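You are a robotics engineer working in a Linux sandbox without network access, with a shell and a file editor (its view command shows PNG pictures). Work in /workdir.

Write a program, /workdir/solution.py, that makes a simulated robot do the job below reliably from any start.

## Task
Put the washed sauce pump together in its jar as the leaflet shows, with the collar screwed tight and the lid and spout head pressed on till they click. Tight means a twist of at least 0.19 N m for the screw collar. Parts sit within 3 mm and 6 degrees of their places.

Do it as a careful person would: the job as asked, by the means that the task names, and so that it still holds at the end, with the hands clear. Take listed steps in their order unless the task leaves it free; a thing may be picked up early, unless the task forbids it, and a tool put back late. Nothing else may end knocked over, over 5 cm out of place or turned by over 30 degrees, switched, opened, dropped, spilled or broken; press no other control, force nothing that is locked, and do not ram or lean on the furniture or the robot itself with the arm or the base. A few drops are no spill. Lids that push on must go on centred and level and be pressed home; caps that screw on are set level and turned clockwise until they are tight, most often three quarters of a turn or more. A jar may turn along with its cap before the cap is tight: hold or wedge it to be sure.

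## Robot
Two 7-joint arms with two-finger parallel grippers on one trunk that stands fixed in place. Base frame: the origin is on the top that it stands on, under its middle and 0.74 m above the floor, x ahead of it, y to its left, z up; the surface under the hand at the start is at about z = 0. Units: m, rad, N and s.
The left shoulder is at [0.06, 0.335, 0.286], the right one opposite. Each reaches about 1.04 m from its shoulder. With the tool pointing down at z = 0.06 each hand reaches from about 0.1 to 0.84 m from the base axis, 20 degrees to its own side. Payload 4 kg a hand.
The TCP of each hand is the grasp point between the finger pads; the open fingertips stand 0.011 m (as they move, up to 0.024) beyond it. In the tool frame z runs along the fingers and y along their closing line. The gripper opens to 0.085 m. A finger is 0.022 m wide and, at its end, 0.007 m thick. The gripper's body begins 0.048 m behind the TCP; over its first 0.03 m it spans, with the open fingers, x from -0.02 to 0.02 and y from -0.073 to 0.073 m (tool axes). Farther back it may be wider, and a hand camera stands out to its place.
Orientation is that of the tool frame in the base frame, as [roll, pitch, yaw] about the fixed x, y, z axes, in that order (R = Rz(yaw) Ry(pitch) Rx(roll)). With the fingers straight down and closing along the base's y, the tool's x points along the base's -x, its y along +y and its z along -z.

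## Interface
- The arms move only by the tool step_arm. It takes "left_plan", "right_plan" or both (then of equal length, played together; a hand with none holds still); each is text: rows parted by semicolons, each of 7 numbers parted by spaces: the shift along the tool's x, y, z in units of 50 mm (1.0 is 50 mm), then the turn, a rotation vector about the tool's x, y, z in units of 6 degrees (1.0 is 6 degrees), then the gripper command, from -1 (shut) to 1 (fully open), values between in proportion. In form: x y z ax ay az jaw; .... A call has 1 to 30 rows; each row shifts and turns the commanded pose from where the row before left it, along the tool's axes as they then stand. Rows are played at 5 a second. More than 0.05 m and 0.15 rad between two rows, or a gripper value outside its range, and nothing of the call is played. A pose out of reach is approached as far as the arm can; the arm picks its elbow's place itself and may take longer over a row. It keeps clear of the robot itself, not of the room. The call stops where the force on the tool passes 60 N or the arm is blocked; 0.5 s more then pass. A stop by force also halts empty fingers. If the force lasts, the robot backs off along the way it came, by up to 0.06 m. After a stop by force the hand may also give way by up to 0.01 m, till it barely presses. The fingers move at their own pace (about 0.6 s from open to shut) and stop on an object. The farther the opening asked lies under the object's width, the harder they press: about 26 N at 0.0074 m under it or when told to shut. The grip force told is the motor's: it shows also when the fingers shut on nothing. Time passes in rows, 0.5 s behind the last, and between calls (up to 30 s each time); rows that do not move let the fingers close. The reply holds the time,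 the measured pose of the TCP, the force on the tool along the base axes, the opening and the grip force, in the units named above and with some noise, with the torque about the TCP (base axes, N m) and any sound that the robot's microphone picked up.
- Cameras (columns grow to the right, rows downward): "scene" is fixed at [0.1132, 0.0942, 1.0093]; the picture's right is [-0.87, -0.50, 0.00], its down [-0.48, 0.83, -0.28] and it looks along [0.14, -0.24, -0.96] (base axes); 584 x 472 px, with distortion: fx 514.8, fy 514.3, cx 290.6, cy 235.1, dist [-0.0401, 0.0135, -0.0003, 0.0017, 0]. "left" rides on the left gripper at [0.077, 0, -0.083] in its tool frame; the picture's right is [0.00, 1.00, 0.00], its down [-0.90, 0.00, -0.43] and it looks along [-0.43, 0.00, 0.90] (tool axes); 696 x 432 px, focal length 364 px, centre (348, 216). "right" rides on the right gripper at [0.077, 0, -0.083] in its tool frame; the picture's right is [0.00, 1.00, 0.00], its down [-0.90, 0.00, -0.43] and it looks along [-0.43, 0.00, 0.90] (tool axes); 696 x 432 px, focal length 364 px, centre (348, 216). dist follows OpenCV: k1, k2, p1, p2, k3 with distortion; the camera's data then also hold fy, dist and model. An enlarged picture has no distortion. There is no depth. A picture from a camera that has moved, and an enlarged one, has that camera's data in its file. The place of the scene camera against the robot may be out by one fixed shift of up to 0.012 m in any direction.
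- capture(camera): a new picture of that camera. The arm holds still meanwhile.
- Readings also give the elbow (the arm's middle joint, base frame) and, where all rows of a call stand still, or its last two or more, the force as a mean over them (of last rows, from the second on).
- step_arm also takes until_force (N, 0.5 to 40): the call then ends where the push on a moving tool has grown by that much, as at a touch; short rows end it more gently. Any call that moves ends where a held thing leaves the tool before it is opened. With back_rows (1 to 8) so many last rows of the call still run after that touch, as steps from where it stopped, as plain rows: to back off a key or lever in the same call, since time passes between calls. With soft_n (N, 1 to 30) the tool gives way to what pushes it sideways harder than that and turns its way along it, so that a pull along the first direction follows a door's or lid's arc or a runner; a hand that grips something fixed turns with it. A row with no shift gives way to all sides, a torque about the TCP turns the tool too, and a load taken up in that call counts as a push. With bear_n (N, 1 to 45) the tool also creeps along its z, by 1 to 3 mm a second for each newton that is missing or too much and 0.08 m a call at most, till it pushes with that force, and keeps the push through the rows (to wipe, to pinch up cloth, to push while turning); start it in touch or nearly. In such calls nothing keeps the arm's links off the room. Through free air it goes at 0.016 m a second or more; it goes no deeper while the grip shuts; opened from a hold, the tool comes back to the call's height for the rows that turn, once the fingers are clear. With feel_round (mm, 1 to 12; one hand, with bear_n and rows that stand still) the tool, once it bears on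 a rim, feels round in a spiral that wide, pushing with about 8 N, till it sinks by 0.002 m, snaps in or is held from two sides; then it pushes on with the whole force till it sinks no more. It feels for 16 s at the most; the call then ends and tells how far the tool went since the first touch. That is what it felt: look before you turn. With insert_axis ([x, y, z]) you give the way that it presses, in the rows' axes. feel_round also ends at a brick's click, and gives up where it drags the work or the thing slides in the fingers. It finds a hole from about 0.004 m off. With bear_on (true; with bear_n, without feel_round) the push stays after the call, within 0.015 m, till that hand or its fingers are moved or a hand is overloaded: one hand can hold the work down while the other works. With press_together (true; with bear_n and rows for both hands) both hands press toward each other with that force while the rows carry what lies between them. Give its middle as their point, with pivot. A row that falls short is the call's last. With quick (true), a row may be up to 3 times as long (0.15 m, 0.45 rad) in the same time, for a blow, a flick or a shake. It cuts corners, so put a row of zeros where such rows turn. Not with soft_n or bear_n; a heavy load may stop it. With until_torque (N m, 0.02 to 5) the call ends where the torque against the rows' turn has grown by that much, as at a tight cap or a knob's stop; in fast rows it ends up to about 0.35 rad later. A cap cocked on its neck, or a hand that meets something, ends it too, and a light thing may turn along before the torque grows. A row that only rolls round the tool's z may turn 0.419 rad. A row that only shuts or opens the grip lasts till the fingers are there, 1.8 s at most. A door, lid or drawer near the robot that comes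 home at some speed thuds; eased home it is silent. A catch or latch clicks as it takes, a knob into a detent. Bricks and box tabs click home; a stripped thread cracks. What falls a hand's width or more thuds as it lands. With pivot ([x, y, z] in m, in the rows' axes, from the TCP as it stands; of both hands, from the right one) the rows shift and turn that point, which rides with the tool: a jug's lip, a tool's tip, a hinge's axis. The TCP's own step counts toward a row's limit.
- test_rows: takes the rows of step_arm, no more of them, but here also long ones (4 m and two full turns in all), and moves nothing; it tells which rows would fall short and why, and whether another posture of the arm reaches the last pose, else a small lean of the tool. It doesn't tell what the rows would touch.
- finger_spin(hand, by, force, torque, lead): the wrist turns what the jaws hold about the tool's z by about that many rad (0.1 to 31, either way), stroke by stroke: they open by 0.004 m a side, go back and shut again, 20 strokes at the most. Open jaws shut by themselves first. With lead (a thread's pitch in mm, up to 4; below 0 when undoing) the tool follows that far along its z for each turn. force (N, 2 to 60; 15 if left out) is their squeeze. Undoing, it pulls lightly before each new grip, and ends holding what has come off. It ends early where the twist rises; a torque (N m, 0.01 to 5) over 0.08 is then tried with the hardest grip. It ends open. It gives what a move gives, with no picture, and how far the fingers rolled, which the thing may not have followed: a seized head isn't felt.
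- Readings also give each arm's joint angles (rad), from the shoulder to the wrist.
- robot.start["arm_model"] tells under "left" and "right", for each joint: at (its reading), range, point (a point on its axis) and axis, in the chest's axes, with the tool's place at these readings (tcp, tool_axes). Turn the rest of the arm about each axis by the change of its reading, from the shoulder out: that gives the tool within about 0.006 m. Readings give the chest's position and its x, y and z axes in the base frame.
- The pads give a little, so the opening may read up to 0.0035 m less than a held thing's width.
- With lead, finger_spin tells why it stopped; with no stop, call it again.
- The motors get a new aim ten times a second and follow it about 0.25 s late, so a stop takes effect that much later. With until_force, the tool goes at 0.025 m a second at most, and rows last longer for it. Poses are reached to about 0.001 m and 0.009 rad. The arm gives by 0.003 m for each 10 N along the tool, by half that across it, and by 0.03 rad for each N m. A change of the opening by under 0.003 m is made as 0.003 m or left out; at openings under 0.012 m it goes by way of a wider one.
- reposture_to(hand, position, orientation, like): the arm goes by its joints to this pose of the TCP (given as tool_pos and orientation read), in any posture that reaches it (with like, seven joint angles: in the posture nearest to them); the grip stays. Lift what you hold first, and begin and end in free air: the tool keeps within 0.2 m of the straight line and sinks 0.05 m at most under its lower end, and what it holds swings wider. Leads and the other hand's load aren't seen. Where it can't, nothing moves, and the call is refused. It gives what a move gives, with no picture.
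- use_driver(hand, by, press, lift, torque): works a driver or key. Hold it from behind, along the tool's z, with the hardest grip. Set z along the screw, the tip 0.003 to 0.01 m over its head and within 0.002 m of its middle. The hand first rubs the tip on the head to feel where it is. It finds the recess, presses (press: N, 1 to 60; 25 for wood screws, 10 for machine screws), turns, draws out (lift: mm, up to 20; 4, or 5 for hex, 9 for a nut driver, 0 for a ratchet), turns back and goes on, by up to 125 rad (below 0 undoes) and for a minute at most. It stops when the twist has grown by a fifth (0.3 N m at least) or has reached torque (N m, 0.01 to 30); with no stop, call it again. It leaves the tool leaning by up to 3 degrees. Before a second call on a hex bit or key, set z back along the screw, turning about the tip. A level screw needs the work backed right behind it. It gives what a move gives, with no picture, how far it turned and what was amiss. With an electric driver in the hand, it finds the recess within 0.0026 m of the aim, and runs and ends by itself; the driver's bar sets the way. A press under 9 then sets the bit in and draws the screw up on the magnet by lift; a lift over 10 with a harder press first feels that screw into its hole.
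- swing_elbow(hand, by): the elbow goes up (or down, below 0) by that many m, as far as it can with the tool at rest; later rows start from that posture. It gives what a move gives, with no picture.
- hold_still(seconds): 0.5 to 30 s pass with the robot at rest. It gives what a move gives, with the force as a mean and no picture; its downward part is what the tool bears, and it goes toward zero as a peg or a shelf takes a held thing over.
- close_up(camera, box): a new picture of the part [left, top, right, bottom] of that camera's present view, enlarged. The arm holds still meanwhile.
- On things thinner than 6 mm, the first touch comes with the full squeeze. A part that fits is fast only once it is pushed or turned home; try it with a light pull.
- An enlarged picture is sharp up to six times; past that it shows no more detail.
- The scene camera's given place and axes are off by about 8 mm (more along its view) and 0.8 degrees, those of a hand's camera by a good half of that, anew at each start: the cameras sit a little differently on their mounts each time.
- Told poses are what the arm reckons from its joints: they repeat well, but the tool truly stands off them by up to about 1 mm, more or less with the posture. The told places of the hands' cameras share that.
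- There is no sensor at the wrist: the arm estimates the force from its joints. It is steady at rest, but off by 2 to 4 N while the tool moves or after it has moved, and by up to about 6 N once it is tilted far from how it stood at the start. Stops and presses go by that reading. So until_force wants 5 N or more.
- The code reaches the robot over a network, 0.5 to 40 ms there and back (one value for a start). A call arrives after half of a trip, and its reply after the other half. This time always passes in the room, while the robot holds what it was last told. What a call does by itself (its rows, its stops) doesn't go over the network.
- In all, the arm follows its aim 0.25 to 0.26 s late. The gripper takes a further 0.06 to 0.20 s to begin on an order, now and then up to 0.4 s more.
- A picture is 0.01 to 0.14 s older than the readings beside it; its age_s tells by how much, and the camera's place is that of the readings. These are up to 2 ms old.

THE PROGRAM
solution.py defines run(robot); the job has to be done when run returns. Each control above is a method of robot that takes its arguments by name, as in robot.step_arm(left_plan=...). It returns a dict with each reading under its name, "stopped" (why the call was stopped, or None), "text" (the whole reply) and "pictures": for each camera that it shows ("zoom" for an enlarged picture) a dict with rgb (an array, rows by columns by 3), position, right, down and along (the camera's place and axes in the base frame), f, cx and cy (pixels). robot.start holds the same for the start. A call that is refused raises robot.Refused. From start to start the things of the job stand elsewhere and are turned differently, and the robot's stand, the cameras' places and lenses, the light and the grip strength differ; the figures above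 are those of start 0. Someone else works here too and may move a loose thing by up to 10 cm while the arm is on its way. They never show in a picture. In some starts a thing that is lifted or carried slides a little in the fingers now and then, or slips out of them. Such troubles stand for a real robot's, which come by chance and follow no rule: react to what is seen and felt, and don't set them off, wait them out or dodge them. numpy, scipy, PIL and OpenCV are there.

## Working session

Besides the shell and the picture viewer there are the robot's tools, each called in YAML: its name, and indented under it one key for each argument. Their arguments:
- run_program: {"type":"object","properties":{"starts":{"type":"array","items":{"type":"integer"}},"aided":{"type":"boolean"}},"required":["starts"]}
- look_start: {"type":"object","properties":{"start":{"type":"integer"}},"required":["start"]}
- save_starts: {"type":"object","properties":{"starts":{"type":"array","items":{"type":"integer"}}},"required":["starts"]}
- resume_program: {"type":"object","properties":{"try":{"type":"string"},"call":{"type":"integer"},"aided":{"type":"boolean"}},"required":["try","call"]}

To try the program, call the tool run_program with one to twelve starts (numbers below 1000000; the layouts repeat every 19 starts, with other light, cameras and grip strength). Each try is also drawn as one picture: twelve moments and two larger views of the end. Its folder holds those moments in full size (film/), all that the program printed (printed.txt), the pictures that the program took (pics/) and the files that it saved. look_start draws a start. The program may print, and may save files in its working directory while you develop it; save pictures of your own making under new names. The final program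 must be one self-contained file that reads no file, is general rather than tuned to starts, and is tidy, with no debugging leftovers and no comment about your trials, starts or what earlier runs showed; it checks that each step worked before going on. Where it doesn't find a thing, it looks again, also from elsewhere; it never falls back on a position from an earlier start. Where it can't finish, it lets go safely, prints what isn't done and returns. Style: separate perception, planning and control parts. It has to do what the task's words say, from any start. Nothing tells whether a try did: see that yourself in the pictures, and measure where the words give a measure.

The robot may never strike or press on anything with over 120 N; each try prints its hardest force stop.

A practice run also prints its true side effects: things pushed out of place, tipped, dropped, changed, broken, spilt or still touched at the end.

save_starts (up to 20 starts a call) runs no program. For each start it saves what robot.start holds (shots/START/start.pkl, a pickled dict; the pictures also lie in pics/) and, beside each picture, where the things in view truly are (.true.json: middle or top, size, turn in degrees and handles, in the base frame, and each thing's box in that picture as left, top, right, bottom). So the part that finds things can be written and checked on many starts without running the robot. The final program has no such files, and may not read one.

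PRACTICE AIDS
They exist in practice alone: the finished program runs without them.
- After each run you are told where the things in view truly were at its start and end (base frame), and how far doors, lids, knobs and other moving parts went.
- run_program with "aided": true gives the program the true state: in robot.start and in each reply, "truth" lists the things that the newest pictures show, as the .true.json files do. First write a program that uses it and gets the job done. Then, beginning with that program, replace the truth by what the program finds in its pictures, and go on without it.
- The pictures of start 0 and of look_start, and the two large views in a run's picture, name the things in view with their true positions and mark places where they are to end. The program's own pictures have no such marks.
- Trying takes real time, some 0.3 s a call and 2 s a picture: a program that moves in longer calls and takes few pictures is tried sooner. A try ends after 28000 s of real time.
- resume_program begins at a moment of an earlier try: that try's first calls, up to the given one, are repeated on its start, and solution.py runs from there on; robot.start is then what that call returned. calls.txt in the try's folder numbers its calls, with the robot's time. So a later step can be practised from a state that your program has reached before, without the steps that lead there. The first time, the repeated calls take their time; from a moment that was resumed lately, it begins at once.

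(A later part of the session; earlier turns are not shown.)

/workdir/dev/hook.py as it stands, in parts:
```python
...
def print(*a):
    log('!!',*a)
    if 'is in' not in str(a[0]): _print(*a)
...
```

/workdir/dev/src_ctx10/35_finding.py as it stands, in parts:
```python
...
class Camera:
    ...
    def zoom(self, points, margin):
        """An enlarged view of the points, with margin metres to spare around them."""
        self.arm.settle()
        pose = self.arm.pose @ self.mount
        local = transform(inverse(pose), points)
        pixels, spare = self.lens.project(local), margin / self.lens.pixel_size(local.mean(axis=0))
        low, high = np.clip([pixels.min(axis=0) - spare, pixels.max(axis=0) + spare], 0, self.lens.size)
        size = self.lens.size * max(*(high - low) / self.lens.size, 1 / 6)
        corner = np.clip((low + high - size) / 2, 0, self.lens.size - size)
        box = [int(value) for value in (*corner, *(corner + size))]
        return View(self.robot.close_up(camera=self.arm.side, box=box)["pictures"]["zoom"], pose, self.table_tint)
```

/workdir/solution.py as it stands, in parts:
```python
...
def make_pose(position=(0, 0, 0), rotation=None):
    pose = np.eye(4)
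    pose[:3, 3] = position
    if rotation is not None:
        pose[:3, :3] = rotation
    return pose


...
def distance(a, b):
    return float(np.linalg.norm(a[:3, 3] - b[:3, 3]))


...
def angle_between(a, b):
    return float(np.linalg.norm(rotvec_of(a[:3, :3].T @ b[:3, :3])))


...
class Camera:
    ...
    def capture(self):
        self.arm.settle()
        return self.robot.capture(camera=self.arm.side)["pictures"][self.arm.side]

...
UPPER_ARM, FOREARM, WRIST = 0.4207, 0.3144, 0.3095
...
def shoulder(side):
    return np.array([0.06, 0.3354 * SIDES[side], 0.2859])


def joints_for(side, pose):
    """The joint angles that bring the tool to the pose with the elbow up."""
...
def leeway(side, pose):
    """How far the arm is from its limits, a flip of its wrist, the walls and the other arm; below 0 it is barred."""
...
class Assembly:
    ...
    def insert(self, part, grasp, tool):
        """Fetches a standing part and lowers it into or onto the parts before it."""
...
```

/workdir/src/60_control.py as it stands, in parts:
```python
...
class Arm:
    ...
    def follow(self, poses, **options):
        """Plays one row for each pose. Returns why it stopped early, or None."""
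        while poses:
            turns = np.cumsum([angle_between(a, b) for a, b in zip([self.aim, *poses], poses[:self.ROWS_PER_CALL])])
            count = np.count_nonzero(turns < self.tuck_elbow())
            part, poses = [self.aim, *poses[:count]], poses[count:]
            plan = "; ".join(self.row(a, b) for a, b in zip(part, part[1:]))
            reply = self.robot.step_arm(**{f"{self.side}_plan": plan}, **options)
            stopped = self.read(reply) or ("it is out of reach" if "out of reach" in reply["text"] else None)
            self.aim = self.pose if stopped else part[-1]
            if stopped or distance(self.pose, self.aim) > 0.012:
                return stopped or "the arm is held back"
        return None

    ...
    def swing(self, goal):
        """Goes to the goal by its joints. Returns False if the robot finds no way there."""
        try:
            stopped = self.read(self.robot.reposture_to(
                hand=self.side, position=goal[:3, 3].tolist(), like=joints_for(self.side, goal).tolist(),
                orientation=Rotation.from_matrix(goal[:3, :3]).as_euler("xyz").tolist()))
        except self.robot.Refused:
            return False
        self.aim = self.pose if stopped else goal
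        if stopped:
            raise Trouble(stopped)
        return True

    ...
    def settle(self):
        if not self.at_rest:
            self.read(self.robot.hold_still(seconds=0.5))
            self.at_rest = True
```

```bash
cd /workdir; cat src/80_job.py
```

```text
class Assembly:
    """Puts the parts in, one by one, and looks after each step whether it has worked."""
    ROUNDS = 16             # of looking and acting, for one part
    PATIENCE = 4500         # s, for the whole job
    HOVER = 0.05            # a hand stops this far over its goal to look
    CARRY_STEP = 0.015
    HOME = 2.3 * MM         # a part that is seen or felt this near its seat counts as home
    SQUARE = 0.045          # a part that is seen turned by less than this counts as square to the jar
    TIGHT = 0.28            # N m

    def __init__(self, bench):
        self.bench, self.tried = bench, []
        self.grasp, self.hold, self.source = None, None, None
        self.lid_gap = 0.0      # how far over its seat the lid has clicked in; it lifts all later parts

    @property
    def arm(self):
        return self.bench.arm

    def install(self, part):
        """Does for the part whatever its state calls for, over and over, till it is home."""
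        if part.snaps:
            self.bench.sounds.clear()
        self.tried.clear()
        troubled = False
        for _ in range(self.ROUNDS):
            if self.arm.clock > self.PATIENCE:
                break
            try:
                if troubled:
                    self.let_go()
                    self.bench.locate_stack()
                troubled = False
                if self.advance(part):
                    return self.bench.add_to_stack(part)
            except (Trouble, self.arm.robot.Refused) as trouble:
                print(f"{part.name}: {trouble}")
                troubled = True
        raise DeadEnd(f"the {part.name} would not go in")

    def advance(self, part):
        """Looks where the part is and takes it one step further. Returns whether it is home.

        A fallen part is first stood up, and one that lies askew on its host and hides it is first set aside.
        """
        bench = self.bench
        if not bench.find_threaded(part):
            bench.locate(part.name)
            bench.review([bench.look()], part.name, "leaflet")
        elif self.drive_home(part):
            return True
        pose, options, obstacles = self.situation(part)
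        if not is_standing(pose):
            plan, carry_out = plan_righting(part, pose, options, obstacles), self.rearrange
        elif part.hides_host and pose[2, 3] > bench.top / 2:
            plan, carry_out = plan_shift(part, pose, options, obstacles), self.rearrange
        else:
            plan, carry_out = plan_insertion(part, pose, options, obstacles, bench.poses["jar"], bench.top), self.insert
        if plan:
            carry_out(part, *plan)
        else:
            self.make_room(part)
        return False

    def situation(self, part):
        """The part's pose, the grasps for it that have not been tried yet, and what stands round it."""
        pose, obstacles = self.bench.poses[part.name], self.bench.obstacles(part.name)
        options = grasps(part, pose, obstacles)
        return pose, [grasp for grasp in options if not any(map(grasp.is_like, self.tried))] or options, obstacles

    def make_room(self, part):
        """Shifts a part that cannot be dealt with where it lies, or else a loose one that hems it in."""
        bench = self.bench
        for mover in (part, *bench.neighbours(part)):
            if mover is not part:
                bench.locate(mover.name)
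            plan = plan_shift(mover, *self.situation(mover))
            if plan:
                return self.rearrange(mover, *plan)
        bench.review(bench.tour(), part.name)
        raise Trouble("neither hand can take it where it lies")

    # Taking, carrying and putting down

    def pick(self, part, grasp):
        """Comes down on the part, looks once more that it is still there, and grips it."""
        bench, tool, pose = self.bench, grasp.tool, self.bench.poses[part.name]
        self.tried.append(grasp)
        bench.use(grasp.side)
        self.arm.set_fingers(grasp.opening)
        self.arm.travel(raised(tool, self.HOVER))
        for height in (self.HOVER, 0):
            self.arm.descend(raised(tool, height))
            seen = bench.measure(part.name, pose, 0.008 if height else 0.004)
            if seen.support < part.thing.credible:
                raise Trouble("it is no longer where it was seen")
            shift = (transform(seen.pose, grasp.place * UP) - transform(pose, grasp.place * UP)) * (1, 1, 0)
            tool, pose = shifted(tool, shift), seen.pose if height else shifted(pose, shift)
            bench.place(part.name, pose)
        self.arm.move(tool, step=2 * MM)
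        self.arm.set_fingers(0)
        self.arm.settle()
        self.grasp, self.source, self.hold = grasp, tool, inverse(self.arm.pose) @ pose
        self.check_hold(part)

    def check_hold(self, part):
        self.bench.poses[part.name] = self.arm.pose @ self.hold
        if not self.arm.holds(self.grasp.width):
            raise Trouble("it is not between the fingers")

    def ease_off(self, part):
        """Lifts the held part slowly off the jar. If it has caught there, it is left as it was."""
        rest, heard = self.arm.aim, len(self.bench.sounds)
        if self.arm.feel(raised(rest, 6 * MM), 8, step=MM / 2) or "pop" in self.bench.sounds[heard:]:
            self.arm.feel(rest, 20, step=MM)
            self.release(part)
            raise Trouble("it has caught on the jar")

    def carry(self, part, goal):
        """Takes the held part up, across and down to the tool's goal."""
        if self.bench.is_over_jar(part.name):
            self.ease_off(part)
        path = route(self.arm.side, raised(self.arm.aim, 0.03), goal, loaded_hand(self.grasp, self.hold),
                     self.bench.obstacles(part.name))
        if path:
            self.arm.move(*path, step=self.CARRY_STEP)
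            self.arm.descend(goal, self.CARRY_STEP)
        else:
            self.arm.travel(goal)
        self.check_hold(part)

    def measure_hold(self, part):
        """Looks how the part sits between the fingers. The glints on a polished one would only mislead."""
        self.arm.settle()
        self.check_hold(part)
        if not part.covers:
            guess = self.arm.pose @ self.hold
            pads = self.arm.pose @ make_pose((fingertip(self.grasp.width) - PAD) * UP)
            fit = fit_held(part.thing, guess, self.bench.zoom(part.name, guess, 0.015), pads)
            if fit.support < part.thing.credible:
                raise Trouble("it does not sit between the fingers as it should")
            self.hold = inverse(self.arm.pose) @ fit.pose
            self.bench.poses[part.name] = fit.pose

    def open_fingers(self):
        grasp, self.grasp = self.grasp, None
        self.bench.poses[grasp.part.name] = self.arm.pose @ self.hold
        self.arm.set_fingers(grasp.opening)

    def release(self, part):
        """Opens the fingers and draws them up past the part."""
        self.open_fingers()
        top = part.thing.shape.heights(self.bench.poses[part.name])[1]
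        self.arm.move(raised(self.arm.aim, max(top + self.HOVER - self.arm.aim[2, 3], 0.02)), step=self.CARRY_STEP)

    def put_down(self, part, tool):
        """Carries the part to where the tool's pose lets it rest on the table, and leaves it there."""
        self.carry(part, raised(tool, 0.03))
        spare = lowest_point(tool, hand_boxes(self.grasp.width) + hand_boxes(self.grasp.opening)) - 2 * MM
        self.arm.feel(raised(tool, -np.clip(spare, 0, 6 * MM)), 6, step=2 * MM)
        self.release(part)

    def let_go(self):
        """After trouble: puts back what is still held, and brings the hand up into free air."""
        if self.grasp and self.arm.holds(self.grasp.width):
            try:
                self.put_down(self.grasp.part, self.source)
            except Trouble as trouble:
                print(f"It cannot be put back: {trouble}")
        if self.grasp:
            self.open_fingers()
        self.arm.rise()

    def rearrange(self, part, grasp, tool):
        self.pick(part, grasp)
        self.put_down(part, tool)

    # Putting in

    def find_mouth(self, part):
        """Looks, from where the hand is, where the top of the part's host stands."""
        bench, host = self.bench, THINGS[part.host]
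        fit = bench.measure(part.host, bench.poses[part.host], 0.005)
        if fit.support < host.credible:
            raise Trouble(f"the {part.host} is not where it was")
        if host.period:
            bench.place(part.host, fit.pose)
        return host.top(fit.pose)

    def line_up(self, part, mouth):
        """The tool's pose that has the held part upright under its host's mouth, with its bottom at z = 0."""
        self.measure_hold(part)
        mouth = mouth if part.hides_host else self.find_mouth(part)
        yaw = yaw_of(self.arm.pose @ self.hold)
        if part.snaps:
            yaw += wrap(yaw_of(self.bench.poses["jar"]) - yaw, np.pi / 2)
        return upright(*mouth[:2], 0, yaw) @ inverse(self.hold)

    def insert(self, part, grasp, tool):
        """Fetches a standing part and lowers it into or onto the parts before it."""
        bench, mouth = self.bench, None
        if part.hides_host:
            bench.use(grasp.side)
            self.arm.set_fingers(Arm.WIDEST)
            self.arm.travel(raised(tool, self.HOVER))
            mouth = self.find_mouth(part)
        self.pick(part, grasp)
        tool, hover = raised(tool, -(tool @ self.hold)[2, 3]), bench.top + self.HOVER
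        self.carry(part, raised(tool, hover))
        for _ in range(3):
            planned, tool = tool, self.line_up(part, mouth)
            if distance(planned, tool) > 4 * MM or angle_between(planned, tool) > 0.1:
                self.arm.move(raised(tool, hover), step=5 * MM)
                tool = self.line_up(part, mouth)
            if self.lower(part, tool):
                return self.release(part)
            self.carry(part, raised(tool, hover))
        raise Trouble(f"it does not go onto the {part.host}")

    def lower(self, part, tool):
        """Lowers the held part as far as it goes and the fingers have room. Returns whether it has gone in."""
        arm, bench = self.arm, self.bench
        mouth = THINGS[part.host].shape.heights(bench.poses[part.host])[1]
        ready = raised(tool, mouth + 4 * MM)
        arm.move(raised(tool, bench.top + 0.015), step=0.01)
        if self.meets(part, ready) is not None:
            return False
        arm.trim(ready)
        hand = hand_boxes(self.grasp.width) + hand_boxes(self.grasp.opening)
        reach = mouth + 4 * MM - part.seat + (8 if part.snaps else 2) * MM
        bottom = raised(arm.aim, -lowest_release(ready, hand, bench.obstacles(part.name), reach))
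        height = self.meets(part, bottom)
        for twist in (0.2, -0.4):
            if height is not None and part.seat + 0.01 < height < mouth - 5 * MM and not part.snaps:
                bottom, eased = turned(bottom, twist, bench.poses[part.name][:3, 3]), raised(arm.aim, 0.012)
                arm.move(eased, raised(bottom, eased[2, 3] - bottom[2, 3]), step=5 * MM)
                height = self.meets(part, bottom)
        gone_in = not part.snaps if height is None else height < max(mouth - 5 * MM, part.seat + 4 * MM)
        if gone_in and part.snaps:
            arm.feel(bottom, 22, step=MM)
        return gone_in

    def meets(self, part, tool):
        """Feels its way to the tool's pose. Returns the height at which the held part is stopped, or None."""
        touched = self.arm.feel(tool, 8, step=3 * MM)
        self.check_hold(part)
        return self.bench.poses[part.name][2, 3] if touched else None

    # Driving home

    def awaits_click(self, part):
        """Whether the part, or the lid that it is screwed to, has yet to click or has popped out again."""
        return bool(part.snaps or part.thread) and self.bench.sounds[-1:] != ["snap"]

    def drive_home(self, part):
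        """Presses or screws down a part that sits on the axis. Returns whether it is then home."""
        highest = part.home + self.lid_gap + self.HOME
        if part.thread:
            self.screw_down(part)
        elif not part.snaps and self.bench.poses[part.name][2, 3] < highest:
            return True
        height = self.press(part, 28 if part.snaps else 15)
        if self.awaits_click(part):
            height = self.press(part, 40)
        if part.thread and self.awaits_click(part):
            raise Trouble("the lid under it has not clicked in again")
        if part.thread and height > highest:
            self.unscrew(part)
        if height > highest or self.awaits_click(part):
            return False
        if part.name == "lid":
            self.lid_gap = max(height - part.home, 0)
        elif part.name == "spout":
            self.square_up(part)
        return True

    def square_up(self, part):
        """Turns the part about its axis till it is seen to be square to the jar."""
        bench = self.bench
        for _ in range(4):
            if not bench.find_threaded(part):
                break
            pose, jar = bench.poses[part.name], bench.poses["jar"]
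            askew = wrap(yaw_of(pose) - yaw_of(jar), np.pi / 2)
            if abs(askew) < self.SQUARE:
                return
            plan = plan_insertion(part, *self.situation(part), jar, bench.top)
            if not plan:
                break
            self.pick(part, plan[0])
            self.arm.move(turned(self.arm.aim, -askew, pose[:3, 3]), rest=2)
            self.release(part)
        raise Trouble("it is not seen to be square to the jar")

    def press(self, part, force):
        """Pushes the part down with the fingertips. Returns the height at which it is then felt to sit."""
        arm, pose = self.arm, self.bench.poses[part.name]
        tool = fingers_down(arm.side, arm.roll, part.thing.top(pose), fingertip(part.press) * UP)
        arm.set_fingers(part.press)
        arm.travel(raised(tool, 0.015))
        arm.feel(raised(tool, 5 * MM), 8)
        arm.feel(raised(tool, part.home - pose[2, 3] - force / 2 * MM), force, step=MM if force > 20 else 2 * MM)
        height = pose[2, 3] + arm.pose[2, 3] - tool[2, 3]
        arm.rise()
        return height

    def come_round(self, part):
        """Brings the open fingers round a part that sits on the axis. Returns how wide they are."""
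        arm, pose, opening = self.arm, self.bench.poses[part.name], part.width + 0.016
        tool = fingers_down(arm.side, 0, pose[:3, 3] + part.hold * UP, fingertip(part.width) * UP)
        arm.set_fingers(opening)
        arm.travel(tool)
        arm.trim(tool)
        return opening

    def unscrew(self, part):
        """Undoes a part that has got tight too early, and leaves it loose on its neck."""
        opening = self.come_round(part)
        self.arm.screw(-20, -3 * MM, 1.0)
        self.arm.set_fingers(opening)
        raise Trouble("it got tight before it was down")

    def screw_down(self, part):
        """Screws the part down tight. If the lid under it has popped loose, that is then put right."""
        arm, opening = self.arm, self.come_round(part)
        stiff = any(arm.screw(20, 3 * MM, 0.25) for _ in range(4))
        arm.set_fingers(opening)
        tight = stiff and self.tighten()
        arm.set_fingers(opening)
        if not tight:
            raise Trouble("it turns without getting tight")
        if self.awaits_click(part):
            self.reseat_lid()
            arm.set_fingers(opening)
        arm.move(raised(arm.aim, self.HOVER), step=self.CARRY_STEP)

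    def tighten(self):
        """Grips the collar anew and turns it on in small steps. Returns whether it is felt to be tight."""
        arm = self.arm
        arm.move(turned(arm.aim, 0.6), turned(arm.aim, 0.55), rest=3)
        idle, twists = arm.twist, []
        arm.set_fingers(0)
        for _ in range(12):
            arm.move(turned(arm.aim, -0.015), rest=3)
            twists.append(abs(arm.twist - idle))
            if sum(twists[-3:]) / 3 > self.TIGHT:
                return True
        return False

    def reseat_lid(self):
        """Lifts the lid a little by its collar, as only then can it click in again, and pushes it home."""
        self.arm.set_fingers(0)
        self.arm.feel(raised(self.arm.aim, 5 * MM), 10, step=MM / 2)
        self.arm.feel(raised(self.arm.aim, -0.016), 28, step=MM)


def run(robot):
    bench = Bench(robot)
    assembly = Assembly(bench)
    try:
        bench.survey()
        for part in PARTS:
            assembly.install(part)
            print(f"The {part.name} is in.")
    except (Trouble, DeadEnd, robot.Refused) as reason:
        missing = [part.name for part in PARTS if part.name not in bench.stack]
        print(f"Stopped: {reason}. Not put in: {', '.join(missing)}.")
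    try:
        assembly.let_go()
        bench.arm.travel(lookouts(bench.side)[0])
    except (Trouble, robot.Refused) as trouble:
        print(f"The hand is not back in its place: {trouble}")
```

```bash
cd /workdir; awk 'NR>=560' runs/048_start143/calls.txt | awk '{printf "%s:%s:%s  ", $1,$2,$4} END{print ""}' | sed 's/step_arm/S/g; s/capture/C/g; s/close_up/Z/g; s/hold_still/H/g; s/reposture_to/REP/g'; ls runs/048_start143/film; ls runs/048_start143/pics | tail -70 | tr '\n' ' '
```

```text
560:1187.9:C  561:1195.8:REP  562:1197.7:S  563:1204.9:REP  564:1206.2:S  565:1211.1:S  566:1212.2:H  567:1212.2:Z  568:1215.2:S  569:1216.2:H  570:1216.2:Z  571:1217.1:S  572:1219.0:S  573:1220.1:H  574:1222.8:S  575:1224.5:S  576:1226.6:S  577:1228.9:S  578:1232.1:REP  579:1233.2:H  580:1233.2:Z  581:1239.4:REP  582:1243.0:REP  583:1244.0:H  584:1244.0:Z  585:1248.2:REP  586:1249.2:H  587:1249.2:Z  588:1252.2:C  589:1259.5:S  590:1264.2:REP  591:1265.5:S  592:1270.7:S  593:1271.7:H  594:1271.7:Z  595:1274.6:S  596:1275.7:H  597:1275.7:Z  598:1276.6:S  599:1278.5:S  600:1279.5:H  601:1282.5:S  602:1285.1:S  603:1287.3:S  604:1290.0:swing_elbow  605:1291.9:S  606:1294.5:S  607:1297.0:S  608:1297.9:S  609:1299.8:S  610:1304.0:S  611:1305.9:S  612:1307.2:S  613:1309.5:S  614:1311.8:REP  615:1312.9:H  616:1312.9:Z  617:1315.6:REP  618:1316.6:H  619:1316.6:Z  620:1320.5:REP  621:1321.6:H  622:1321.6:Z  623:1324.6:C  624:1330.8:S  625:1333.2:REP  626:1334.5:S  627:1339.8:S  628:1340.8:H  629:1340.9:Z  630:1343.8:S  631:1344.8:H  632:1344.9:Z  633:1345.8:S  634:1347.7:S  635:1348.7:H  636:1351.9:S  637:1354.6:S  638:1357.4:swing_elbow  639:1358.9:S  640:1359.8:S  641:1363.8:S  642:1366.1:S  643:1368.2:S  644:1370.2:S  645:1372.8:REP  646:1373.9:H  647:1373.9:Z  648:1382.6:REP  649:1383.6:H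  650:1383.7:Z  651:1410.1:C  652:1413.2:REP  653:1414.2:H  654:1414.2:Z  655:1421.5:REP  656:1422.5:H  657:1422.5:Z  658:1425.6:C  659:1434.2:S  660:1437.9:REP  661:1439.2:S  662:1444.1:S  663:1445.2:H  664:1445.2:Z  665:1448.2:S  666:1449.2:H  667:1449.2:Z  668:1450.1:S  669:1452.0:S  670:1453.0:H  671:1455.4:S  672:1457.7:S  673:1459.2:S  674:1461.4:S  675:1465.6:S  676:1467.3:S  677:1469.4:S  678:1471.3:S  679:1475.3:REP  680:1476.3:H  681:1476.4:Z  682:1482.2:REP  683:1483.2:H  684:1483.2:Z  685:1486.4:C  686:1489.7:S  687:1492.6:REP  688:1493.9:S  689:1499.3:S  690:1500.3:H  691:1500.3:Z  692:1503.3:S  693:1504.3:H  694:1504.3:Z  695:1505.3:S  696:1507.2:S  697:1508.2:H  698:1510.2:S  699:1512.3:S  700:1515.0:S  701:1517.0:S  702:1518.8:swing_elbow  703:1520.2:S  704:1521.3:S  705:1524.8:S  706:1526.8:S  707:1528.3:S  708:1530.5:S  709:1532.8:REP  710:1533.9:H  711:1533.9:Z  712:1542.5:REP  713:1543.6:H  714:1543.6:Z  715:1546.9:C  716:1550.2:S  717:1558.8:REP  718:1559.8:S  719:1560.8:H  720:1560.8:Z  721:1562.9:S  722:1563.9:S  723:1572.8:REP  724:1574.2:S  725:1579.3:S  726:1580.3:H  727:1580.3:Z  728:1583.3:S  729:1584.3:H  730:1584.4:Z  731:1585.3:S  732:1587.2:S  733:1588.2:H  734:1593.7:S  735:1595.7:S  736:1597.6:S  737:1599.5:S  738:1601.1:S  739:1602.2:H  740:1602.2:Z  741:1603.9:S  742:1605.2:S  743:1606.2:H  744:1607.0:S  745:1608.0:H  746:1608.7:S  747:1610.9:S  748:1614.2:S  749:1616.5:S  750:1617.8:S  751:1618.8:S  752:1621.9:REP  753:1622.8:S  754:1624.7:S  755:1625.7:H  756:1625.8:Z  757:1628.2:S  758:1629.2:S  759:1629.9:REP  760:1631.0:S  761:1632.0:S  762:1636.5:S  763:1637.8:S  764:1638.5:REP  765:1639.4:S  766:1641.6:S  767:1642.6:H  768:1642.6:Z  769:1643.9:S  770:1651.6:REP  
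00_0s.png
01_50s.png
02_86s.png
03_156s.png
04_230s.png
05_362s.png
06_511s.png
07_712s.png
08_980s.png
09_1220s.png
10_1434s.png
11_1652s.png
622_zoom.json 622_zoom.png 633_zoom.json 633_zoom.png 637_zoom.json 637_zoom.png 640_zoom.json 640_zoom.png 641_left.json 641_left.png 647_zoom.json 647_zoom.png 650_zoom.json 650_zoom.png 670_zoom.json 670_zoom.png 673_zoom.json 673_zoom.png 676_zoom.json 676_zoom.png 677_left.json 677_left.png 683_zoom.json 683_zoom.png 686_zoom.json 686_zoom.png 702_zoom.json 702_zoom.png 705_zoom.json 705_zoom.png 706_left.json 706_left.png 709_zoom.json 709_zoom.png 712_zoom.json 712_zoom.png 713_left.json 713_left.png 720_zoom.json 720_zoom.png 723_zoom.json 723_zoom.png 737_zoom.json 737_zoom.png 740_zoom.json 740_zoom.png 741_left.json 741_left.png 747_zoom.json 747_zoom.png 750_zoom.json 750_zoom.png 768_zoom.json 768_zoom.png 771_zoom.json 771_zoom.png 772_left.json 772_left.png 777_zoom.json 777_zoom.png 784_zoom.json 784_zoom.png 787_zoom.json 787_zoom.png 798_zoom.json 798_zoom.png 814_zoom.json 814_zoom.png 826_zoom.json 826_zoom.png 
```

```bash
cd /workdir; cat > dev/probe_state.py <<'EOF'
def run(robot):
    print(robot.start["text"][:1500])
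    r = robot.capture(camera="scene")
EOF
cp dev/probe_state.py solution.py
```

```text
(no output)
```

resume_program:
  try: "048_start143"
  call: 603

```text
start 143: the program ran to its end; ended at 1287 s after 1 calls; force stops 0; side effects: pump head is still touched; picture: runs/049_start143/film.png
truly, at the start (base frame, m): sauce jar middle [0.243, -0.022, 0.05], turned 73.0 degrees; pump barrel middle [0.169, -0.374, 0.061], turned 64.0 degrees; valve ball middle [0.376, -0.434, 0.009], turned -53.0 degrees; pump spring middle [0.444, -0.336, 0.029], turned -146.0 degrees; pump plunger middle [0.383, -0.151, 0.048], turned 95.0 degrees; guide bush middle [0.274, -0.261, 0.009], turned 124.0 degrees; portion ring middle [0.319, -0.182, 0.008], turned -81.0 degrees; jar lid middle [0.127, 0.172, 0.017], turned 110.0 degrees; spout head middle [0.392, 0.115, 0.016], turned 83.0 degrees; leaflet middle [0.592, -0.021, 0.133], turned -84.0 degrees; ball rest middle [0.259, -0.185, 0.01], turned -90.0 degrees
truly, at the end (base frame, m): sauce jar middle [0.243, -0.022, 0.05], turned 73.0 degrees; pump plunger middle [0.243, -0.022, 0.146], turned 133.0 degrees; portion ring middle [0.243, -0.022, 0.158], turned -46.0 degrees; jar lid middle [0.243, -0.022, 0.109], turned 73.0 degrees; screw collar middle [0.243, -0.022, 0.132], turned 148.0 degrees; spout head middle [0.534, 0.284, 0.036], turned -1.0 degrees; leaflet middle [0.592, -0.021, 0.133], turned -84.0 degrees
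time: 1287.3
left_tool_pos: [0.5039, 0.2886, 0.0685]
left_orientation: [3.102, -0.614, -1.267]
left_force: [1.4, 2.3, -3.6]
left_ft_torque: [-0.51, 0.27, -0.21]
left_opening: 0.0375
left_grasp_force: 25.7
left_joint angles: [-0.89, 0.972, -0.908, 1.916, 0.188, 0.517, 1.374]
left_elbow: [0.2711, 0.6029, 0.527]
right_tool_pos: [0.3303, -0.4396, 0.3799]
right_orientation: [-3.14, 0.0, -1.569]
right_force: [0.5, -1.3, -0.5]
right_ft_torque: [0.36, 0.03, -0.09]
right_opening: 0.0585
right_grasp_force: 0.1
right_joint angles: [-0.281, -0.058, 0.103, 1.681, 0.005, 1.517, -1.187]
right_elbow: [0.0359, -0.3291, 0.7059]
left joints allow a turn about the tool's z of: [2.618, -5.585]
the left upper arm leant on something, up to 58 N
chest position: [-0.0, -0.0, 0.2857]
chest axes: [[1.0, -0.0001, -0.0001], [0.0001, 1.0, 0.0002], [0.0001, -0.0002, 1.0]]
hardest press of base, trunk or arm so far: 50 N
stops so far: 1
stopped in row 8 (left hand): the arm was blocked (upper arm on something outside); the commanded pose is now the measured one
```

resume_program:
  try: "048_start143"
  call: 602

```text
start 143: the program ran to its end; ended at 1285 s after 1 calls; force stops 0; side effects: pump head is still touched; picture: runs/050_start143/film.png
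truly, at the start (base frame, m): sauce jar middle [0.243, -0.022, 0.05], turned 73.0 degrees; pump barrel middle [0.169, -0.374, 0.061], turned 64.0 degrees; valve ball middle [0.376, -0.434, 0.009], turned -53.0 degrees; pump spring middle [0.444, -0.336, 0.029], turned -146.0 degrees; pump plunger middle [0.383, -0.151, 0.048], turned 95.0 degrees; guide bush middle [0.274, -0.261, 0.009], turned 124.0 degrees; portion ring middle [0.319, -0.182, 0.008], turned -81.0 degrees; jar lid middle [0.127, 0.172, 0.017], turned 110.0 degrees; spout head middle [0.392, 0.115, 0.016], turned 83.0 degrees; leaflet middle [0.592, -0.021, 0.133], turned -84.0 degrees; ball rest middle [0.259, -0.185, 0.01], turned -90.0 degrees
truly, at the end (base frame, m): sauce jar middle [0.243, -0.022, 0.05], turned 73.0 degrees; pump plunger middle [0.243, -0.022, 0.146], turned 133.0 degrees; portion ring middle [0.243, -0.022, 0.158], turned -46.0 degrees; jar lid middle [0.243, -0.022, 0.109], turned 73.0 degrees; screw collar middle [0.243, -0.022, 0.132], turned 148.0 degrees; spout head middle [0.442, 0.286, 0.032], turned 10.0 degrees; leaflet middle [0.592, -0.021, 0.133], turned -84.0 degrees
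time: 1285.1
left_tool_pos: [0.4218, 0.2685, 0.0682]
left_orientation: [3.1, -0.286, -0.817]
left_force: [0.4, 1.7, 4.1]
left_ft_torque: [0.0, 0.29, -0.12]
left_opening: 0.0375
left_grasp_force: 25.7
left_joint angles: [-0.391, 0.545, -0.469, 2.269, 0.0, 0.211, 0.824]
left_elbow: [0.2571, 0.4179, 0.647]
right_tool_pos: [0.3302, -0.4396, 0.38]
right_orientation: [-3.14, 0.0, -1.569]
right_force: [0.8, -0.8, -0.3]
right_ft_torque: [0.32, 0.07, -0.1]
right_opening: 0.0585
right_grasp_force: 0.1
right_joint angles: [-0.281, -0.058, 0.103, 1.681, 0.005, 1.517, -1.187]
right_elbow: [0.0359, -0.3291, 0.7059]
left joints allow a turn about the tool's z of: [3.491, -5.061]
chest position: [-0.0001, -0.0, 0.2857]
chest axes: [[1.0, 0.0, 0.0], [0.0, 1.0, 0.0], [0.0, 0.0, 1.0]]
```

resume_program:
  try: "048_start143"
  call: 601

```text
start 143: the program ran to its end; ended at 1283 s after 1 calls; force stops 0; side effects: pump head is still touched; picture: runs/051_start143/film.png
truly, at the start (base frame, m): sauce jar middle [0.243, -0.022, 0.05], turned 73.0 degrees; pump barrel middle [0.169, -0.374, 0.061], turned 64.0 degrees; valve ball middle [0.376, -0.434, 0.009], turned -53.0 degrees; pump spring middle [0.444, -0.336, 0.029], turned -146.0 degrees; pump plunger middle [0.383, -0.151, 0.048], turned 95.0 degrees; guide bush middle [0.274, -0.261, 0.009], turned 124.0 degrees; portion ring middle [0.319, -0.182, 0.008], turned -81.0 degrees; jar lid middle [0.127, 0.172, 0.017], turned 110.0 degrees; spout head middle [0.392, 0.115, 0.016], turned 83.0 degrees; leaflet middle [0.592, -0.021, 0.133], turned -84.0 degrees; ball rest middle [0.259, -0.185, 0.01], turned -90.0 degrees
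truly, at the end (base frame, m): sauce jar middle [0.243, -0.022, 0.05], turned 73.0 degrees; pump plunger middle [0.243, -0.022, 0.146], turned 133.0 degrees; portion ring middle [0.243, -0.022, 0.158], turned -46.0 degrees; jar lid middle [0.243, -0.022, 0.109], turned 73.0 degrees; screw collar middle [0.243, -0.022, 0.132], turned 148.0 degrees; spout head middle [0.286, 0.268, 0.032], turned 36.0 degrees; leaflet middle [0.592, -0.021, 0.133], turned -84.0 degrees; ball rest middle [0.259, -0.185, 0.01], turned -90.0 degrees
time: 1282.5
left_tool_pos: [0.2976, 0.2393, 0.0659]
left_orientation: [3.093, 0.223, -0.166]
left_force: [-0.1, 0.5, -0.7]
left_ft_torque: [-0.09, 0.0, 0.06]
left_opening: 0.0375
left_grasp_force: 25.7
left_joint angles: [0.284, 0.489, 0.017, 2.255, -0.14, 0.62, 0.014]
left_elbow: [0.2511, 0.2799, 0.657]
right_tool_pos: [0.3302, -0.4397, 0.3801]
right_orientation: [-3.14, 0.0, -1.569]
right_force: [0.8, -0.8, -0.3]
right_ft_torque: [0.32, 0.07, -0.11]
right_opening: 0.0585
right_grasp_force: 0.1
right_joint angles: [-0.281, -0.058, 0.103, 1.681, 0.005, 1.517, -1.187]
right_elbow: [0.0359, -0.3291, 0.7059]
left joints allow a turn about the tool's z of: [4.712, -4.538]
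chest position: [-0.0001, -0.0, 0.2857]
chest axes: [[1.0, 0.0, 0.0], [0.0, 1.0, 0.0], [0.0, 0.0, 1.0]]
```

View /workdir/runs/049_start143/film.png

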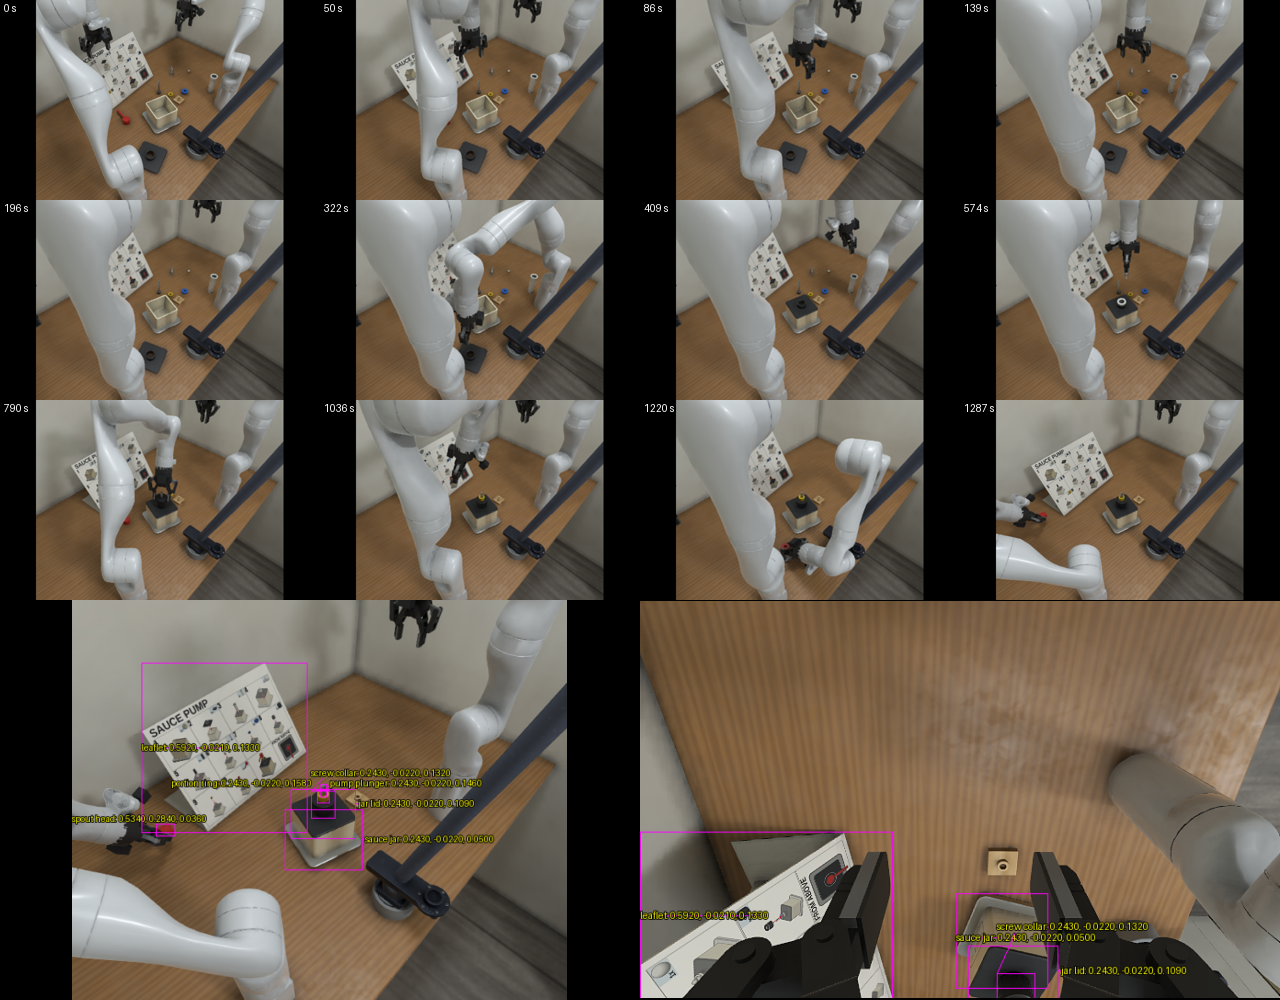

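```bash
cd /workdir; cp dev/solution_v3.py solution.py; cat dev/spy.py; echo ------; cat dev/hook.py; echo ------; cat dev/drop2.py; echo -----; grep -l "leant\|hardest press" runs/*/log.txt runs/*/printed.txt 2>/dev/null
```

```text
import pickle, time as _time
np.set_printoptions(precision=4, suppress=True, linewidth=200)
NAMES={'sauce jar':'jar','pump barrel':'barrel','valve ball':'ball','pump spring':'spring','pump plunger':'plunger','guide bush':'bush','portion ring':'ring','jar lid':'lid','screw collar':'collar','spout head':'spout','ball rest':'rest','leaflet':'leaflet'}
LOG=open('log.txt','w')
def log(*a): LOG.write(' '.join(map(str,a))+'\n'); LOG.flush()
class Spy:
    """Logs every call."""
    def __init__(s,robot):
        s._r=robot; s.start=robot.start; s.Refused=robot.Refused; s.T={}; s.n=0; s.npic=0; s.watch=[]; s.note(robot.start); s.t=0; s.h=None; s.side='left'
    def note(s,r):
        t=r.get('truth')
        if t is None: return
        if isinstance(t,dict): t=t.get('things',t)
        for x in t:
            n=NAMES[x['name']]; o=s.T.get(n); s.T[n]=x
            if o and n not in s.watch and (np.linalg.norm(np.subtract(o['centre'],x['centre']))>0.0015 or abs(o['tilt']-x['tilt'])>1 or (n in('jar','lid','spout','collar') and abs(o['yaw']-x['yaw'])>1)):
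                log('      ** moved',n,o['centre'],o['yaw'],o['tilt'],'->',x['centre'],x['yaw'],x['tilt'])
    def inhand(s,r):
        n=s.watch[0]; t=r.get('truth'); side=getattr(s,'side','left')
        if t is None: return
        if isinstance(t,dict): t=t.get('things',t)
        t=[x for x in t if NAMES[x['name']]==n]
        if not t: return
        t=t[0]; o=s.T.get(n)
        if r[side+'_grasp_force']>5 and r[side+'_opening']>0.004:
            R=Rotation.from_euler('xyz',r[side+'_orientation']).as_matrix(); h=R.T@(np.array(t['centre'])-r[side+'_tool_pos'])*1e3
            if getattr(s,'h',None) is not None and (np.linalg.norm(h-s.h[0])>1.9 or (abs(t['tilt']-s.h[1])>1 and n!='ball')): log('      ** slid',n,np.round(h-s.h[0],1),'tilt',s.h[1],t['tilt'],'Fz',r[side+'_force'][2],'z',r[side+'_tool_pos'][2]); s.h=None
            if getattr(s,'h',None) is None: s.h=(h,t['tilt'])
        else:
            s.h=None
            if o and np.linalg.norm(np.subtract(o['centre'],t['centre'])[:2])>0.0025: log('      ** shifted',n,o['centre'],o['yaw'],'->',t['centre'],t['yaw'],t['tilt'],'tool',r[side+'_tool_pos'])
    def __getattr__(s,name):
        def call(**kw):
            s.n+=1
            r=getattr(s._r,name)(**kw)
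            if s.watch and name in('step_arm','reposture_to'): s.inhand(r)
            side=kw.get('hand') or ('left' if 'left_plan' in kw else 'right' if 'right_plan' in kw else None)
            if side: s.side=side
            side=getattr(s,'side','left')
            if name not in('capture','close_up','test_rows'):
                extra=[l for l in r['text'].split('\n') if not l.startswith(('left_','right_','chest','time','left joints','right joints','stopped in','head pan'))]
                opts={k:v for k,v in kw.items() if k not in('left_plan','right_plan','hand','position','orientation','like','seconds')}
                f=lambda v,k=1,d=1:' '.join(f'{x*k:.{d}f}' for x in v)
                tr=' '.join(f"{n}:{f(s.T[n]['centre'],1e3,0)} y{s.T[n]['yaw']:.0f} t{s.T[n]['tilt']}" for n in s.watch if n in s.T)
                s.note(r)
                tr=' '.join(f"{n}:{f(s.T[n]['centre'],1e3,0)} y{s.T[n]['yaw']:.0f} t{s.T[n]['tilt']}" for n in s.watch if n in s.T)
                log(f"  {s.n} {name[:4]} {side[0]} t{r['time']:.1f} p {f(r[side+'_tool_pos'],1e3)} F {f(r[side+'_force'])} Tz {r[side+'_ft_torque'][2]:.3f} w {r[side+'_opening']*1e3:.1f} g {r[side+'_grasp_force']:.0f}"+(f" ELBOW y {r[side+'_elbow'][1]:.2f} j {f(r[side+'_joint angles'],1,2)}" if abs(r[side+'_elbow'][1])>0.5 or abs(r[side+'_joint angles'][4])>1.8 or abs(r[side+'_joint angles'][6])>2.8 else ''),opts or '',tr,'STOP '+('touch' if 'changed by as much' in r['stopped'] else r['stopped'][:110]) if r['stopped'] else '',' | '.join(extra))
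            else: s.note(r); s.npic=s.n
            return r
        return call
------
# ---- development hooks: logging and comparison with the truth ----
import traceback
_S={}; EMPTY_LOOK=False
def _tr(name):
    R=_S['robot']; t=R.T.get(name)
    return t
def _err(name,pose):
    t=_tr(name)
    if t is None or pose is None: return ''
    th=THINGS[name]; c=th.middle(pose)
    if name=='leaflet': c=transform(pose,[0.0965,0,0.1325])
    e=(c-np.array(t['centre']))*1e3; s=f" err {e[0]:.1f} {e[1]:.1f} {e[2]:.1f} tilt {np.degrees(tilt_of(pose)):.1f}/{t['tilt']}"
    if th.period and name!='spring': s+=f" dyaw {np.degrees(wrap(yaw_of(pose)-np.radians(t['yaw']+(90 if name=='leaflet' else 0)),th.period)):.1f}"
    return s
def _name(thing): return next(n for n,t in THINGS.items() if t is thing)
_depth=[0]; _recs=[]
def _keep(kind,name,view,pose,fit,extra=None):
    sc=[(next((n for n,t in THINGS.items() if t.shape is sh or t.bulk is sh),'fix' if sh in(POST,TRUNK) else 'hand'),p) for sh,p in view.screens]
    _recs.append(dict(kind=kind,name=name,pic=getattr(view,'pic',None),pose=view.pose,f=view.focal,c=view.centre+.5,tt=getattr(view,'tt',0),screens=sc,opening=getattr(view,'opening',None),guess=pose,fit=(fit.pose,fit.support) if fit else None,truth=_tr(name) if name else None,extra=extra))
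def _wrap_fit(fn):
    def f(thing,guess,view,*a):
        _depth[0]+=1; t0=_time.process_time()
        try: r=fn(thing,guess,view,*a)
        finally: _depth[0]-=1
        if not _depth[0]:
            n=_name(thing); d=(thing.middle(r.pose)-thing.middle(guess))*1e3
            views=view if isinstance(view,list) else [view]; view=views[-1]
            for v in views[:-1]: _keep('first',n,v,guess,r,a)
            log(f"   F {fn.__name__} {n} pic {view.pic} sup {r.support:.2f} d {d[0]:.1f} {d[1]:.1f} {d[2]:.1f}{_err(n,r.pose)} cpu {_time.process_time()-t0:.1f}")
            _keep(fn.__name__,n,view,guess,r,a)
        return r
    return f
def _wrap_quiet(fn,show):
    def f(*a):
        _depth[0]+=1; t0=_time.process_time()
        try: r=fn(*a)
        finally: _depth[0]-=1
        if not _depth[0]: log('   F',fn.__name__,show(a,r),f'cpu {_time.process_time()-t0:.1f}')
        return r
    return f
fit_resting=_wrap_fit(fit_resting); fit_held=_wrap_fit(fit_held); fit_loose=_wrap_fit(fit_loose); fit_threaded=_wrap_fit(fit_threaded)
scan=_wrap_quiet(scan,lambda a,r:f"{_name(a[0])} views {len(a[2])} "+' ; '.join(f'{x.support:.2f}'+(_err(_name(a[0]),x.pose) or str(x.pose[:3,3])) for x in r[:2]))
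rate=_wrap_quiet(rate,lambda a,r:f"{_name(a[0])} "+(f'{r.support:.2f}' if r else '-'))
calibrate=_wrap_quiet(calibrate,lambda a,r:f"n {len(a[2])} sup {r[1].support:.2f} shift {r[0][:3,3]*1e3} rot {rotvec_of(r[0][:3,:3])*1e3}{_err('jar',r[1].pose)}")
_cal=calibrate
def calibrate(thing,guess,views):
    r=_cal(thing,guess,views)
    for v in views: _keep('calib','jar',v.corrected(r[0]),guess,r[1],r[0])
    return r
face_label=_wrap_quiet(face_label,lambda a,r:f"yaw {np.degrees(yaw_of(r)):.1f} true {(_tr('jar') or {}).get('yaw')}")
_plan=lambda a,r:f"{a[0].name} NONE of {len(a[2])}" if r is None else f"{a[0].name} {r[0].side} pitch {np.arccos(min(-r[0].tool[2,2],1)):.2f}/{np.arccos(min(-r[1][2,2],1)):.2f} cost {r[0].cost:.2f} open {r[0].opening:.3f} to {r[1][:3,3]}"
plan_insertion=_wrap_quiet(plan_insertion,_plan); plan_righting=_wrap_quiet(plan_righting,_plan); plan_shift=_wrap_quiet(plan_shift,_plan)
_cd=covers_dark
def covers_dark(barrel,view,radius,height):
    def b(radius,height):
        circle=np.array([radius*heading(a)+height*UP for a in np.linspace(0,2*np.pi,48)]); return np.median(sample(view.picture.rgb,view.project(transform(barrel,circle))[None]))
    log(f'   F bore pic {view.pic} ball {b(.004,.006)/b(.013,.1):.2f} spring {b(.0113,.026)/b(.013,.1):.2f}'); _keep('bore','barrel',view,barrel,None)
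    return _cd(barrel,view,radius,height)
_pf=Bench.past_fingers
def _past(self,view):
    view.pic=_S['robot'].npic; view.opening=self.arm.opening; view.tt=self.cameras[self.side].table_tint; v=_pf(self,view)
    if abs(view.focal-self.cameras[self.side].lens.focal)<1: _keep('wide',None,v,None,None,dict(_S['robot'].T))
    return v
Bench.past_fingers=_past
_inst=Assembly.install
def _install(self,part):
    log('==',part.name,f'real {_time.time()-_S["t0"]:.0f} cpu {_time.process_time():.0f}'); _S['robot'].watch=[part.name]; _S['asm']=self
    if part.name=='ball' and EMPTY_LOOK:
        keep=self.bench.poses.get('ball'); self.bench.poses['ball']=self.bench.poses['barrel']; log('EMPTY',self.bench.look_along_axis(part,self.arm.roll) is not None); self.bench.poses['ball']=keep
    return _inst(self,part)
Assembly.install=_install
_press=Assembly.press
def _pr(self,part,force):
    h=_press(self,part,force); log(f'   F felt {part.name} force {force} off {(h-part.home)*1e3:.1f}'); return h
Assembly.press=_pr
_print=print
def print(*a):
    log('!!',*a)
    if 'is in' not in str(a[0]): _print(*a)
_run=run
def run(robot):
    _S['robot']=R=Spy(robot); _S['t0']=_time.time(); log('== survey')
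    try: _run(R)
    except Exception: _print(traceback.format_exc()[-900:]); log(traceback.format_exc())
    log('== end',f'real {_time.time()-_S["t0"]:.0f} cpu {_time.process_time():.0f}')
    pickle.dump(_recs,open('fits.pkl','wb'))
------

# ---- test only: lets parts fall on purpose at the end of the carry, to practise the recovery ----
_rng=[None]; _done=set(); DROP=dict(lid=.9,barrel=.25,ball=.2,spring=.25,plunger=.3,bush=.35,collar=.4,ring=.35,spout=.5)
_carry=Assembly.carry
def _dropping_carry(self,part,goal):
    if _rng[0] is None: _rng[0]=np.random.default_rng(int(abs(_S['robot'].start['left_tool_pos'][0])*1e5)+SEED)
    rng=_rng[0]
    if part.name not in _done:
        _done.add(part.name)
        if rng.random()<DROP[part.name]:
            boxes=loaded_hand(self.grasp,self.hold)
            path=route(self.arm.side,raised(self.arm.aim,.03),goal,boxes,self.bench.obstacles(part.name))
            if path:
                rows=self.arm.line(path,self.CARRY_STEP); rows+=[rows[-1]]*4; k=len(rows)-int(rng.uniform(3,12))
                log('!! TEST DROP',part.name,k,len(rows))
                arm=self.arm; a=max(k-10,0); arm.follow(rows[:a]); poses=[arm.aim]+rows[a:k+3]; plan=[]
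                for i,(p,q) in enumerate(zip(poses,poses[1:])):
                    arm.asked_opening=0 if i+a<k-1 else self.grasp.width+.012; plan.append(arm.row(p,q))
                arm.read(arm.robot.step_arm(**{arm.side+'_plan':'; '.join(plan)})); arm.aim=arm.pose
                arm.set_fingers(0); self.check_hold(part); raise Trouble('test drop')
    return _carry(self,part,goal)
Assembly.carry=_dropping_carry
SEED=0
-----
runs/021_start40/log.txt
runs/024_start34/log.txt
runs/024_start37/log.txt
runs/035_start63/log.txt
runs/049_start143/printed.txt
```

```bash
cd /workdir; export OMP_NUM_THREADS=1; cat > /tmp/e.py <<'EOF'
import sys; sys.path.insert(0,'/workdir')
from solution import *
D=[([0.2976, 0.2393, 0.0659],[3.093, 0.223, -0.166],0.2799),([0.4218, 0.2685, 0.0682],[3.1, -0.286, -0.817],0.4179),([0.5039, 0.2886, 0.0685],[3.102, -0.614, -1.267],0.6029)]
P=[make_pose(p,Rotation.from_euler('xyz',o).as_matrix()) for p,o,_ in D]
for p,d in zip(P,D):
    j=joints_for('left',p); print(np.round(j,3),'nominal out',round(shoulder('left')[1]-UPPER_ARM*np.sin(j[0])*np.sin(j[1]),3),'true',d[2],'leeway',round(leeway('left',p),3), 'wrist',np.round(p[:3,3]-WRIST*p[:3,2],3))
for a,b in zip(P,P[1:]): print('turn',angle_between(a,b),'dist',distance(a,b))
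EOF
python3 /tmp/e.py
```

```text
[ 0.292  0.491  0.     2.249 -0.131  0.62  -0.017] nominal out 0.278 true 0.2799 leeway 0.281 wrist [0.368 0.243 0.367]
[-0.018  0.487  0.     2.281 -0.865  0.316  1.661] nominal out 0.339 true 0.4179 leeway 0.249 wrist [0.371 0.341 0.365]
[-0.306  0.724  0.     1.945 -0.954  0.783  2.386] nominal out 0.419 true 0.6029 leeway 0.314 wrist [0.462 0.462 0.321]
turn 0.8205998034012212 dist 0.12760709227938707
turn 0.5545057534456957 dist 0.08452520334196187
```

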